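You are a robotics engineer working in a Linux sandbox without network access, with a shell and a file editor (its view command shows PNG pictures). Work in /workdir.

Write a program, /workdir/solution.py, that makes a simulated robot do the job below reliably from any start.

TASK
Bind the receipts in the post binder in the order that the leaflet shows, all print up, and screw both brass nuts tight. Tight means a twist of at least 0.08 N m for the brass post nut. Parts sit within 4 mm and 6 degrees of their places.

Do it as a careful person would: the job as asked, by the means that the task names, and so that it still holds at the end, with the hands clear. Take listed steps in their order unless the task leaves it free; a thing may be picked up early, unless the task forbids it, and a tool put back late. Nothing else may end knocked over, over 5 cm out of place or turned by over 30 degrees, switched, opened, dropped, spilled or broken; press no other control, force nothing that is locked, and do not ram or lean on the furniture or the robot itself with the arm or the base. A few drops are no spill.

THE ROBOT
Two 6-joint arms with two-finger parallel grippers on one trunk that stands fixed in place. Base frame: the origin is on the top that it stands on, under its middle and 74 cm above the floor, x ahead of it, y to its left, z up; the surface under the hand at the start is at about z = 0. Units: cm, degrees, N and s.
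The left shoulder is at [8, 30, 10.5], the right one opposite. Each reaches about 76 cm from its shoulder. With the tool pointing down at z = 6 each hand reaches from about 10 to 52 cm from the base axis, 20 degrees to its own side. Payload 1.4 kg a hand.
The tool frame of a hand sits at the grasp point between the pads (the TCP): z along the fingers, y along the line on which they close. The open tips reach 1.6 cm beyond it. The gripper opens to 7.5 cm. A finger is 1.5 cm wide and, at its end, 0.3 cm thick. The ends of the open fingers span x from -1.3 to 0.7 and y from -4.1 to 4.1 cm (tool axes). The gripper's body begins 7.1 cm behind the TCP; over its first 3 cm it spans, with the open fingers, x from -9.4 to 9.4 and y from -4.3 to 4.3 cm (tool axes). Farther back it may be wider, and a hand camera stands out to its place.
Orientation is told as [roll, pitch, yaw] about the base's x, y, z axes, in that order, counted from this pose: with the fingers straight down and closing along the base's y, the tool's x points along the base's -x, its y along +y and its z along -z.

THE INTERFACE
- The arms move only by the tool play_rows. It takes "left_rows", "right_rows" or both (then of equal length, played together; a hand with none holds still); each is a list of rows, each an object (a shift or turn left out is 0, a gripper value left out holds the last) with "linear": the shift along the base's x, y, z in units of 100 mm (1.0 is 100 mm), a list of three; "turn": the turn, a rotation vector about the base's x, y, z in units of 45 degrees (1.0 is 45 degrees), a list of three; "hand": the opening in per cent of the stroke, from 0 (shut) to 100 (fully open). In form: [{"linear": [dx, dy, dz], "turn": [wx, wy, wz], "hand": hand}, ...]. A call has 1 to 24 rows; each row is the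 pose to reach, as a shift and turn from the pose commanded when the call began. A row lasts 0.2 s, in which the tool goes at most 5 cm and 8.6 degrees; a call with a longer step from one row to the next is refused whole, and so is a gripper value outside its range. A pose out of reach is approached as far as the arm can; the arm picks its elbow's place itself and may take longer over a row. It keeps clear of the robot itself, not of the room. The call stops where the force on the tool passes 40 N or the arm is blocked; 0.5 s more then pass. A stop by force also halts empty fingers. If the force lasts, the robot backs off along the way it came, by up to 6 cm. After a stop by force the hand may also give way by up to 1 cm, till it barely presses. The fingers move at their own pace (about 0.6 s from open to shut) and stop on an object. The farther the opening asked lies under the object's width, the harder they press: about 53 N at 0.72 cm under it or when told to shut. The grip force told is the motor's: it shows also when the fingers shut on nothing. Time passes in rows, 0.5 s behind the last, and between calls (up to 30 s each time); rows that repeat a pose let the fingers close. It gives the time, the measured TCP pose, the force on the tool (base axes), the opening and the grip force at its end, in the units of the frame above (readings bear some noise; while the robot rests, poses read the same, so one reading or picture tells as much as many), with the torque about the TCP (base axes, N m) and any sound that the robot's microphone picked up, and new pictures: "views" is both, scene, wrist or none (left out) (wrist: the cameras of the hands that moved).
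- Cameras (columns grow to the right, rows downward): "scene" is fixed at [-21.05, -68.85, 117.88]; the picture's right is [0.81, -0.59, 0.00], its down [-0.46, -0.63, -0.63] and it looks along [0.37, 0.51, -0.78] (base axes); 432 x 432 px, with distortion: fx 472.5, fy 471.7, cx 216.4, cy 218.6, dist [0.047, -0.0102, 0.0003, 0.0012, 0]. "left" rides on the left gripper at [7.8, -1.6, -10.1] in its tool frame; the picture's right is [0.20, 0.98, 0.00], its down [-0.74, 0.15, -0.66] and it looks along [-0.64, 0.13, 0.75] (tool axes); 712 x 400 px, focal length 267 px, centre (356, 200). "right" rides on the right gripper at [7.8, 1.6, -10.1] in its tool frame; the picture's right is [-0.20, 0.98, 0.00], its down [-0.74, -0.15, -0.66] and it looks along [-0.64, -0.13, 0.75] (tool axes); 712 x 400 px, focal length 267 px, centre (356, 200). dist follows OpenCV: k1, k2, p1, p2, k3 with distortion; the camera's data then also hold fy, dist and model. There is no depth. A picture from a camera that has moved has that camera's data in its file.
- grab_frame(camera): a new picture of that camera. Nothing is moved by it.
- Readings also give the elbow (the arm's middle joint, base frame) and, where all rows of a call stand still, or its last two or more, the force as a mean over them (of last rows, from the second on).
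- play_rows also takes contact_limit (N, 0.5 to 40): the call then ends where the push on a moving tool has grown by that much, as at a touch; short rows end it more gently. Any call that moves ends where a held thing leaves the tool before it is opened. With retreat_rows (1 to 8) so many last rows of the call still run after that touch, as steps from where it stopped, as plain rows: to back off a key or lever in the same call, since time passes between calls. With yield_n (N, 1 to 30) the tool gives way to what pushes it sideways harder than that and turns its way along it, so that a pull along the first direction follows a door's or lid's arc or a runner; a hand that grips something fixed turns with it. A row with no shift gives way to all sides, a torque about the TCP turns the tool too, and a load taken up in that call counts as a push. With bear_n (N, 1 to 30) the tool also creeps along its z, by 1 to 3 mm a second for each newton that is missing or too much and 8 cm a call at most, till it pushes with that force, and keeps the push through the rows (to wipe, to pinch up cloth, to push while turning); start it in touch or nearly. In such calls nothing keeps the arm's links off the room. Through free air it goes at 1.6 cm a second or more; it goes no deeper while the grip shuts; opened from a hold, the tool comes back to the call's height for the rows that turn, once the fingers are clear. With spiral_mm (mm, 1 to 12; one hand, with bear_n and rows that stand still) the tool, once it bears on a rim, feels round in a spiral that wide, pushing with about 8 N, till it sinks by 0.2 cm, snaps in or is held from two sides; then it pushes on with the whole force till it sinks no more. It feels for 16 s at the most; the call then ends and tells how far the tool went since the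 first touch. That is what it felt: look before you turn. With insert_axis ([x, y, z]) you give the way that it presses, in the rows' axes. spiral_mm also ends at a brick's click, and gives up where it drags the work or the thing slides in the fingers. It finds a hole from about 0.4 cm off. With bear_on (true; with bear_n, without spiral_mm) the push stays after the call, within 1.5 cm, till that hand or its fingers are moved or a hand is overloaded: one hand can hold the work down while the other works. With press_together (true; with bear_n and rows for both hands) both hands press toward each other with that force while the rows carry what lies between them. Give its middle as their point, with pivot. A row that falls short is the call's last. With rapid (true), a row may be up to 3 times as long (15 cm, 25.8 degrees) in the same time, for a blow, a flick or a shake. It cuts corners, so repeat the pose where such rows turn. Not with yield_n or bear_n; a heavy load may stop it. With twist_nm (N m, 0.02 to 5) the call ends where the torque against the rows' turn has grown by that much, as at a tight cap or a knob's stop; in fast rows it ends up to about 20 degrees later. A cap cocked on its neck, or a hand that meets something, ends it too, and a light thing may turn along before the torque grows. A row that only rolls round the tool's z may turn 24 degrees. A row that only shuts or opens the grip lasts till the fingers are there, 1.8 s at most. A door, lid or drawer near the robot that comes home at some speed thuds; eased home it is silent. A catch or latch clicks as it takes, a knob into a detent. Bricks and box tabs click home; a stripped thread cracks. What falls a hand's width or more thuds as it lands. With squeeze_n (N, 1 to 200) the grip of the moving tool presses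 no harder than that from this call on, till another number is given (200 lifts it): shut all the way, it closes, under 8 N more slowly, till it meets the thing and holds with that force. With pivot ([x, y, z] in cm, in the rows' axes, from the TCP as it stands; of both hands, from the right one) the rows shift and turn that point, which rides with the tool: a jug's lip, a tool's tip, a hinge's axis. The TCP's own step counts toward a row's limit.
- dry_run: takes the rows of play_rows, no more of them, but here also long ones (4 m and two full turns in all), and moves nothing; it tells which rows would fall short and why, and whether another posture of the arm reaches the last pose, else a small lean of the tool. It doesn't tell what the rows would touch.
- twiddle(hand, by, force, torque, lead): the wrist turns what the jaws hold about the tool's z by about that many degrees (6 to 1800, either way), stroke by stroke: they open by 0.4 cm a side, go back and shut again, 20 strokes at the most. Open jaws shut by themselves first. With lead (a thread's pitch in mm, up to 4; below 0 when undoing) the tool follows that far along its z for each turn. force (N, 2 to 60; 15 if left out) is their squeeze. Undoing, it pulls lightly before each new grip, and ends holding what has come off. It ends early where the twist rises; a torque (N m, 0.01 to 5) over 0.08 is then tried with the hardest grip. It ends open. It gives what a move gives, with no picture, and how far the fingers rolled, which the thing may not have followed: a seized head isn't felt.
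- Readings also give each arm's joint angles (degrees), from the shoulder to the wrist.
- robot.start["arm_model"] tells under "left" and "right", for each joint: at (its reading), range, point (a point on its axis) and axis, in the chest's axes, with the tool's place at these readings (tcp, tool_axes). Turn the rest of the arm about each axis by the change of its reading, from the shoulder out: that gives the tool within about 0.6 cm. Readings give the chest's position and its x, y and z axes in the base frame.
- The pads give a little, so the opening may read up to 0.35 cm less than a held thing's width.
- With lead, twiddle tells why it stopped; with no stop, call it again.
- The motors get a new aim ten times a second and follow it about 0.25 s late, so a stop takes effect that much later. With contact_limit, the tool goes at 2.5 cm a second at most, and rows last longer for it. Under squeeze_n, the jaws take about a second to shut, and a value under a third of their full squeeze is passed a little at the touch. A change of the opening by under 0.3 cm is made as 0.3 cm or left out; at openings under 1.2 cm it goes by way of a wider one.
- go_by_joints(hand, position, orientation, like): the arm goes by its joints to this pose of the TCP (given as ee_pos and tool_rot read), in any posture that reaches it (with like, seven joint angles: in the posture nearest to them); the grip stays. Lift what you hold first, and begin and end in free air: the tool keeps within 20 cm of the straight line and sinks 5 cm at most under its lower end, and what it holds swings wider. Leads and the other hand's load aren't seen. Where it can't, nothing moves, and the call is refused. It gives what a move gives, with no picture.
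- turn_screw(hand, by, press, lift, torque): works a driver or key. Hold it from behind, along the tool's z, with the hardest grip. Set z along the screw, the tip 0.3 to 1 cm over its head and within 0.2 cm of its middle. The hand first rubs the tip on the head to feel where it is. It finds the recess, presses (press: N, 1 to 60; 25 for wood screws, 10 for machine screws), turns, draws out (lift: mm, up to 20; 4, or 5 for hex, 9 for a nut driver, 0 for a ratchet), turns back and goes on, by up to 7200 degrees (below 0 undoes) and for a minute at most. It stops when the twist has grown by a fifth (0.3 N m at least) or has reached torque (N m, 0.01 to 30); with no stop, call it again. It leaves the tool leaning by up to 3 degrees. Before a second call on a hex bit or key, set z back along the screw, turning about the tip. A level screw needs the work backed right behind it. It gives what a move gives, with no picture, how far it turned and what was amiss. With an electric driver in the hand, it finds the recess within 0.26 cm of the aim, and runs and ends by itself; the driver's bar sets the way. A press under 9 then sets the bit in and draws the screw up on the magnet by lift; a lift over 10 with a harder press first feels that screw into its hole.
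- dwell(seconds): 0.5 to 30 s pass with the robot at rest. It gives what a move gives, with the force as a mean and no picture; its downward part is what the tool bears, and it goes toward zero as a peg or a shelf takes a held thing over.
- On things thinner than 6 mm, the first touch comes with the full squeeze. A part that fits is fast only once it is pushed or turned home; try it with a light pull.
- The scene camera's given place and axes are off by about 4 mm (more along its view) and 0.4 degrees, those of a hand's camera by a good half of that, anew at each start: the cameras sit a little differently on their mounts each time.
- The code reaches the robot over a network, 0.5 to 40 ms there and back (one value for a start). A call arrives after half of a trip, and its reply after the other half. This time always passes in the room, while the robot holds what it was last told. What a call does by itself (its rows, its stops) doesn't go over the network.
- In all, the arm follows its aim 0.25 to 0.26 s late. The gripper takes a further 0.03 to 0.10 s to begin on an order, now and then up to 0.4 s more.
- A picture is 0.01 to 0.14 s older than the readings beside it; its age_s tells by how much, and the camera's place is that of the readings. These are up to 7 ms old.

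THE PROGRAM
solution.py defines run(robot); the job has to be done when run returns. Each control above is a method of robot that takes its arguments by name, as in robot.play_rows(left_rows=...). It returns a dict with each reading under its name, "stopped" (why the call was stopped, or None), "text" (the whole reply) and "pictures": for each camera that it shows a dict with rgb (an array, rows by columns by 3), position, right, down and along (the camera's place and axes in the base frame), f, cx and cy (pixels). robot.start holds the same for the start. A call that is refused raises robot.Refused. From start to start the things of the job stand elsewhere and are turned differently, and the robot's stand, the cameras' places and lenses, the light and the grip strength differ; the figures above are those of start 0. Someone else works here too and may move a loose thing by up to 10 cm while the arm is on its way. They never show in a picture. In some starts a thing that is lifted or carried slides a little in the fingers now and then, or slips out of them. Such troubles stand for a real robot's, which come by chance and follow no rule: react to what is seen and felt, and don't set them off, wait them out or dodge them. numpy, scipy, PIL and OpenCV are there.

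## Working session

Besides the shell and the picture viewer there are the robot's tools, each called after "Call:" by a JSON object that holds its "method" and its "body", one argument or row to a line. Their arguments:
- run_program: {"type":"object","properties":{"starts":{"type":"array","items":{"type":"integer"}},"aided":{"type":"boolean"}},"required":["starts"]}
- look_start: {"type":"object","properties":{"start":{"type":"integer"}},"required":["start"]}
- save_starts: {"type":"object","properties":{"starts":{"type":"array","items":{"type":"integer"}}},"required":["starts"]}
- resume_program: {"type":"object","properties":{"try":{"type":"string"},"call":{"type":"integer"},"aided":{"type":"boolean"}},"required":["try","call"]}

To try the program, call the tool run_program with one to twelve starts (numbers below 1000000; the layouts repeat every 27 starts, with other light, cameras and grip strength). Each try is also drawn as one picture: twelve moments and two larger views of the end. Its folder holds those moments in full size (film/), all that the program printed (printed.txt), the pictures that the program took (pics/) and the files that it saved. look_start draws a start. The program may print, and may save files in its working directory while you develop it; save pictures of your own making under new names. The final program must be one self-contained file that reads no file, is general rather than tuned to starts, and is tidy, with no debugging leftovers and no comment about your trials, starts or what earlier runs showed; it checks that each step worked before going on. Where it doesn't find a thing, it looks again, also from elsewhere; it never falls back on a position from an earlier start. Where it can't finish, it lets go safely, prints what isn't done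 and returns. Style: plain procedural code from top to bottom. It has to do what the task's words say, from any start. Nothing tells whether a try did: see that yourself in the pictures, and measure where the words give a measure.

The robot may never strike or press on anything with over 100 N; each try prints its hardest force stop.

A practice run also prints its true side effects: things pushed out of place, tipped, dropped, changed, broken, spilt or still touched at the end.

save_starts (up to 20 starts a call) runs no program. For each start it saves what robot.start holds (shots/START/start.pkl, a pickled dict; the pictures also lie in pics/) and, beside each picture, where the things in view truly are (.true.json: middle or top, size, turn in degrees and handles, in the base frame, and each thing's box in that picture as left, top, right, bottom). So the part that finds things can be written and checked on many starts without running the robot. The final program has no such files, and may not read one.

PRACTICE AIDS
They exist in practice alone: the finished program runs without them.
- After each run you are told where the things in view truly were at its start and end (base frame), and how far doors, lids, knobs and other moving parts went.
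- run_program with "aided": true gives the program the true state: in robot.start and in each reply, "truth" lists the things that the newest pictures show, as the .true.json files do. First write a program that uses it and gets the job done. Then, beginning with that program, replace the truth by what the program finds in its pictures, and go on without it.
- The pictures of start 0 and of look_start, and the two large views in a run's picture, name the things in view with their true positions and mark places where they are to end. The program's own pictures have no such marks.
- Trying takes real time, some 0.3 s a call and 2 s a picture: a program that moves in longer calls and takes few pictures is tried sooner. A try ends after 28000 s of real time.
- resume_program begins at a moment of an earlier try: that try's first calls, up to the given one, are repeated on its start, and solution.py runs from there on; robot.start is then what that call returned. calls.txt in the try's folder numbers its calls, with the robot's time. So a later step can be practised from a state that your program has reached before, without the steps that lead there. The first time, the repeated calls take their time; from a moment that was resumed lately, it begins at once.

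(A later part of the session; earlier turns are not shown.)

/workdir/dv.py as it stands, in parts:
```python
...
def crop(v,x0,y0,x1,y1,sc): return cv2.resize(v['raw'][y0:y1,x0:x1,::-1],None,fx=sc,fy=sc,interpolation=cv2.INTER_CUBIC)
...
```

View /workdir/v/a.png

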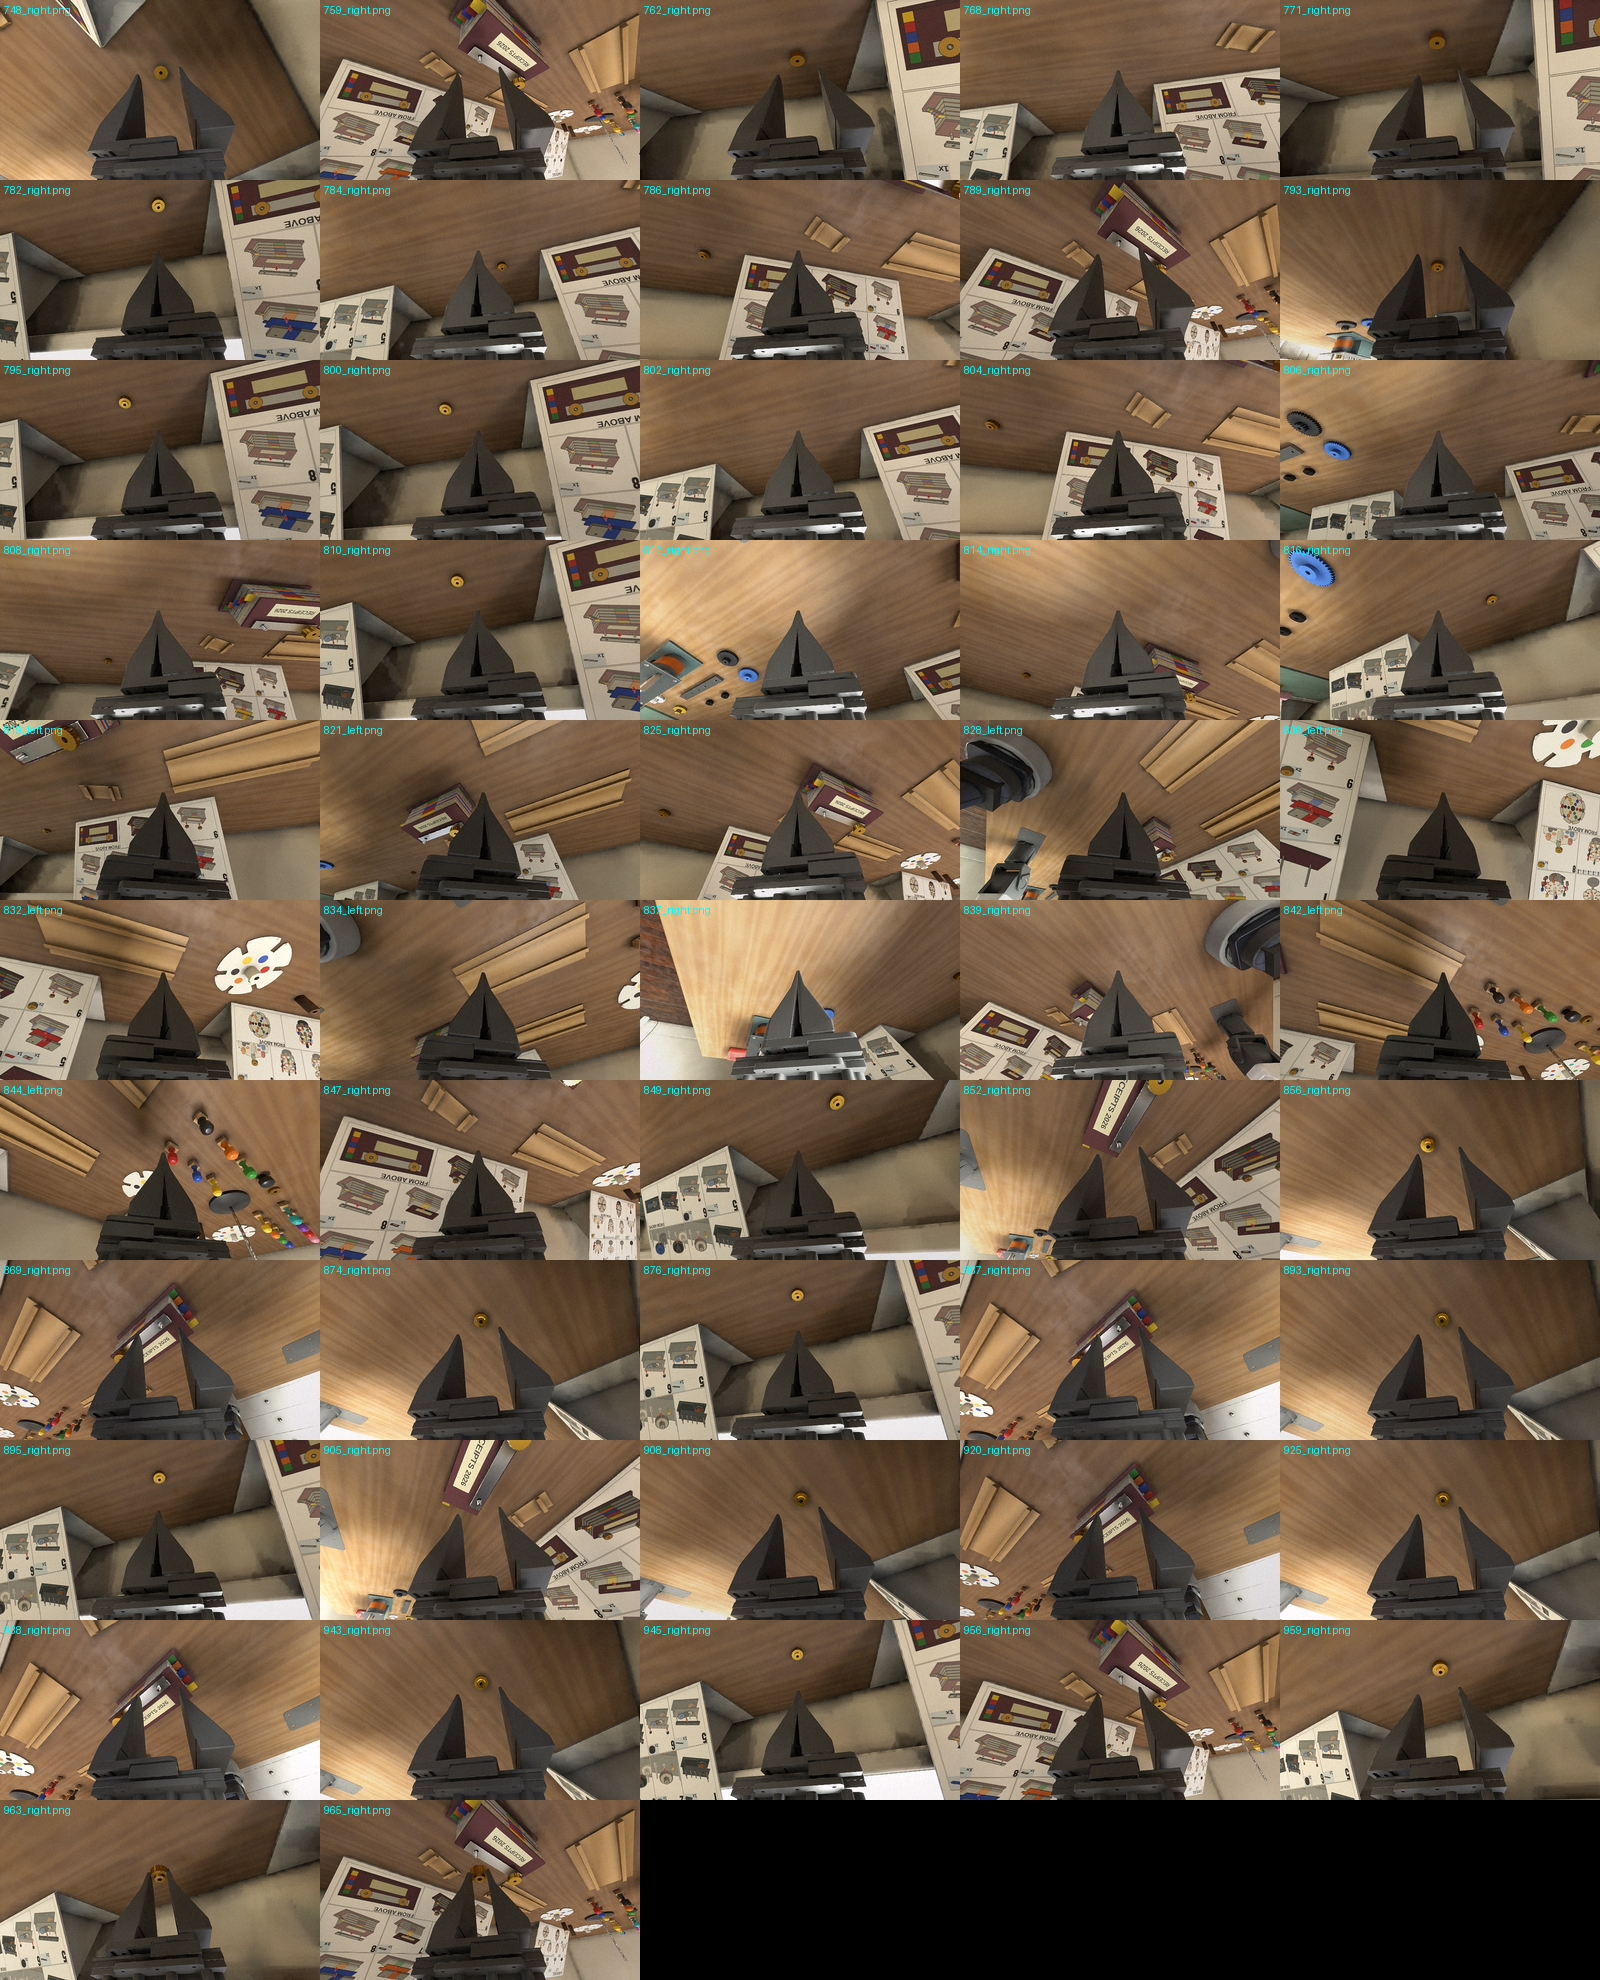

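View /workdir/runs/059_start868/film.png

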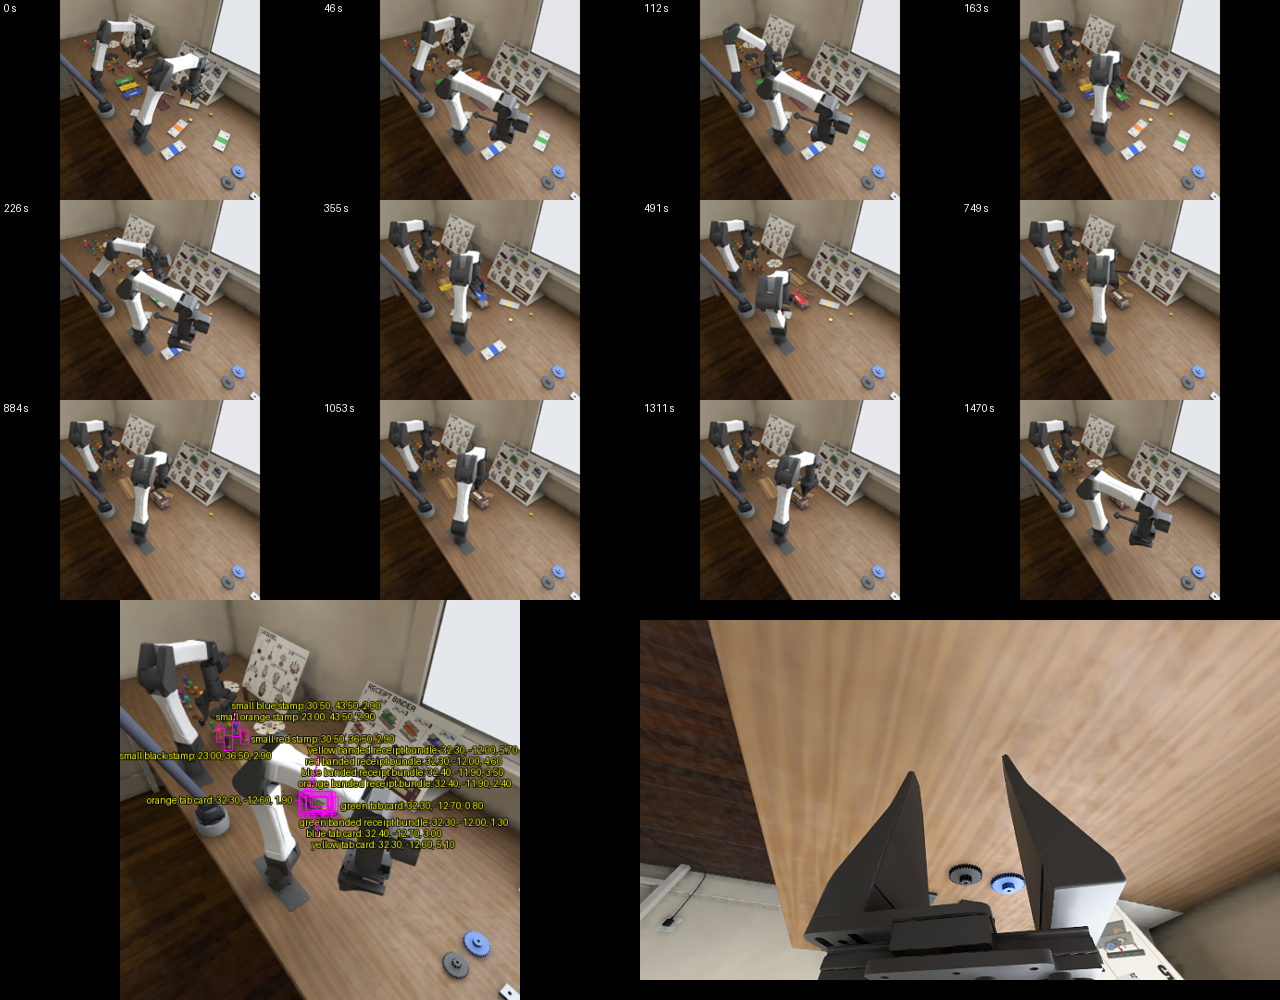

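```bash
cd /workdir && python3 - <<'EOF'
from PIL import Image,ImageDraw
items=[('059_start879','748_right',161,73),('059_start879','762_right',158,61),('059_start879','771_right',157,43),('059_start879','782_right',158,26),('059_start879','793_right',157,87),('059_start879','856_right',148,66),('059_start879','874_right',161,61),('059_start879','963_right',159,72),('059_start879','1031_right',159,74),('059_start868','721_right',160,78)]
im=Image.new('RGB',(1500,600))
for i,(r,p,x,y) in enumerate(items):
    t=Image.open(f'runs/{r}/pics/{p}.png').convert('RGB'); s=t.width/320; h=40 if '879' in r else 90
    c=t.crop((int(x*s-h),int(y*s-h),int(x*s+h),int(y*s+h))).resize((300,300),Image.LANCZOS); ImageDraw.Draw(c).text((4,4),r[-3:]+' '+p,fill=(0,255,255)); im.paste(c,(i%5*300,i//5*300))
im.save('v/a.png')
EOF
```

```text
(no output)
```

View /workdir/v/a.png

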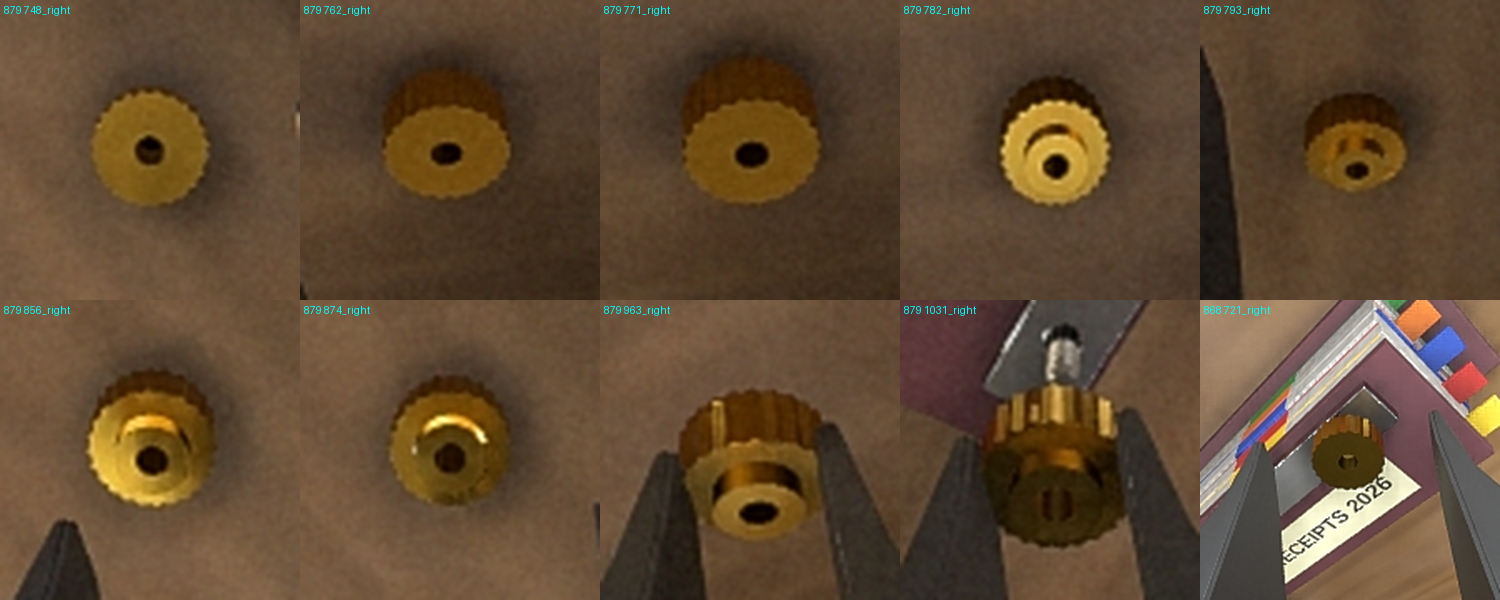

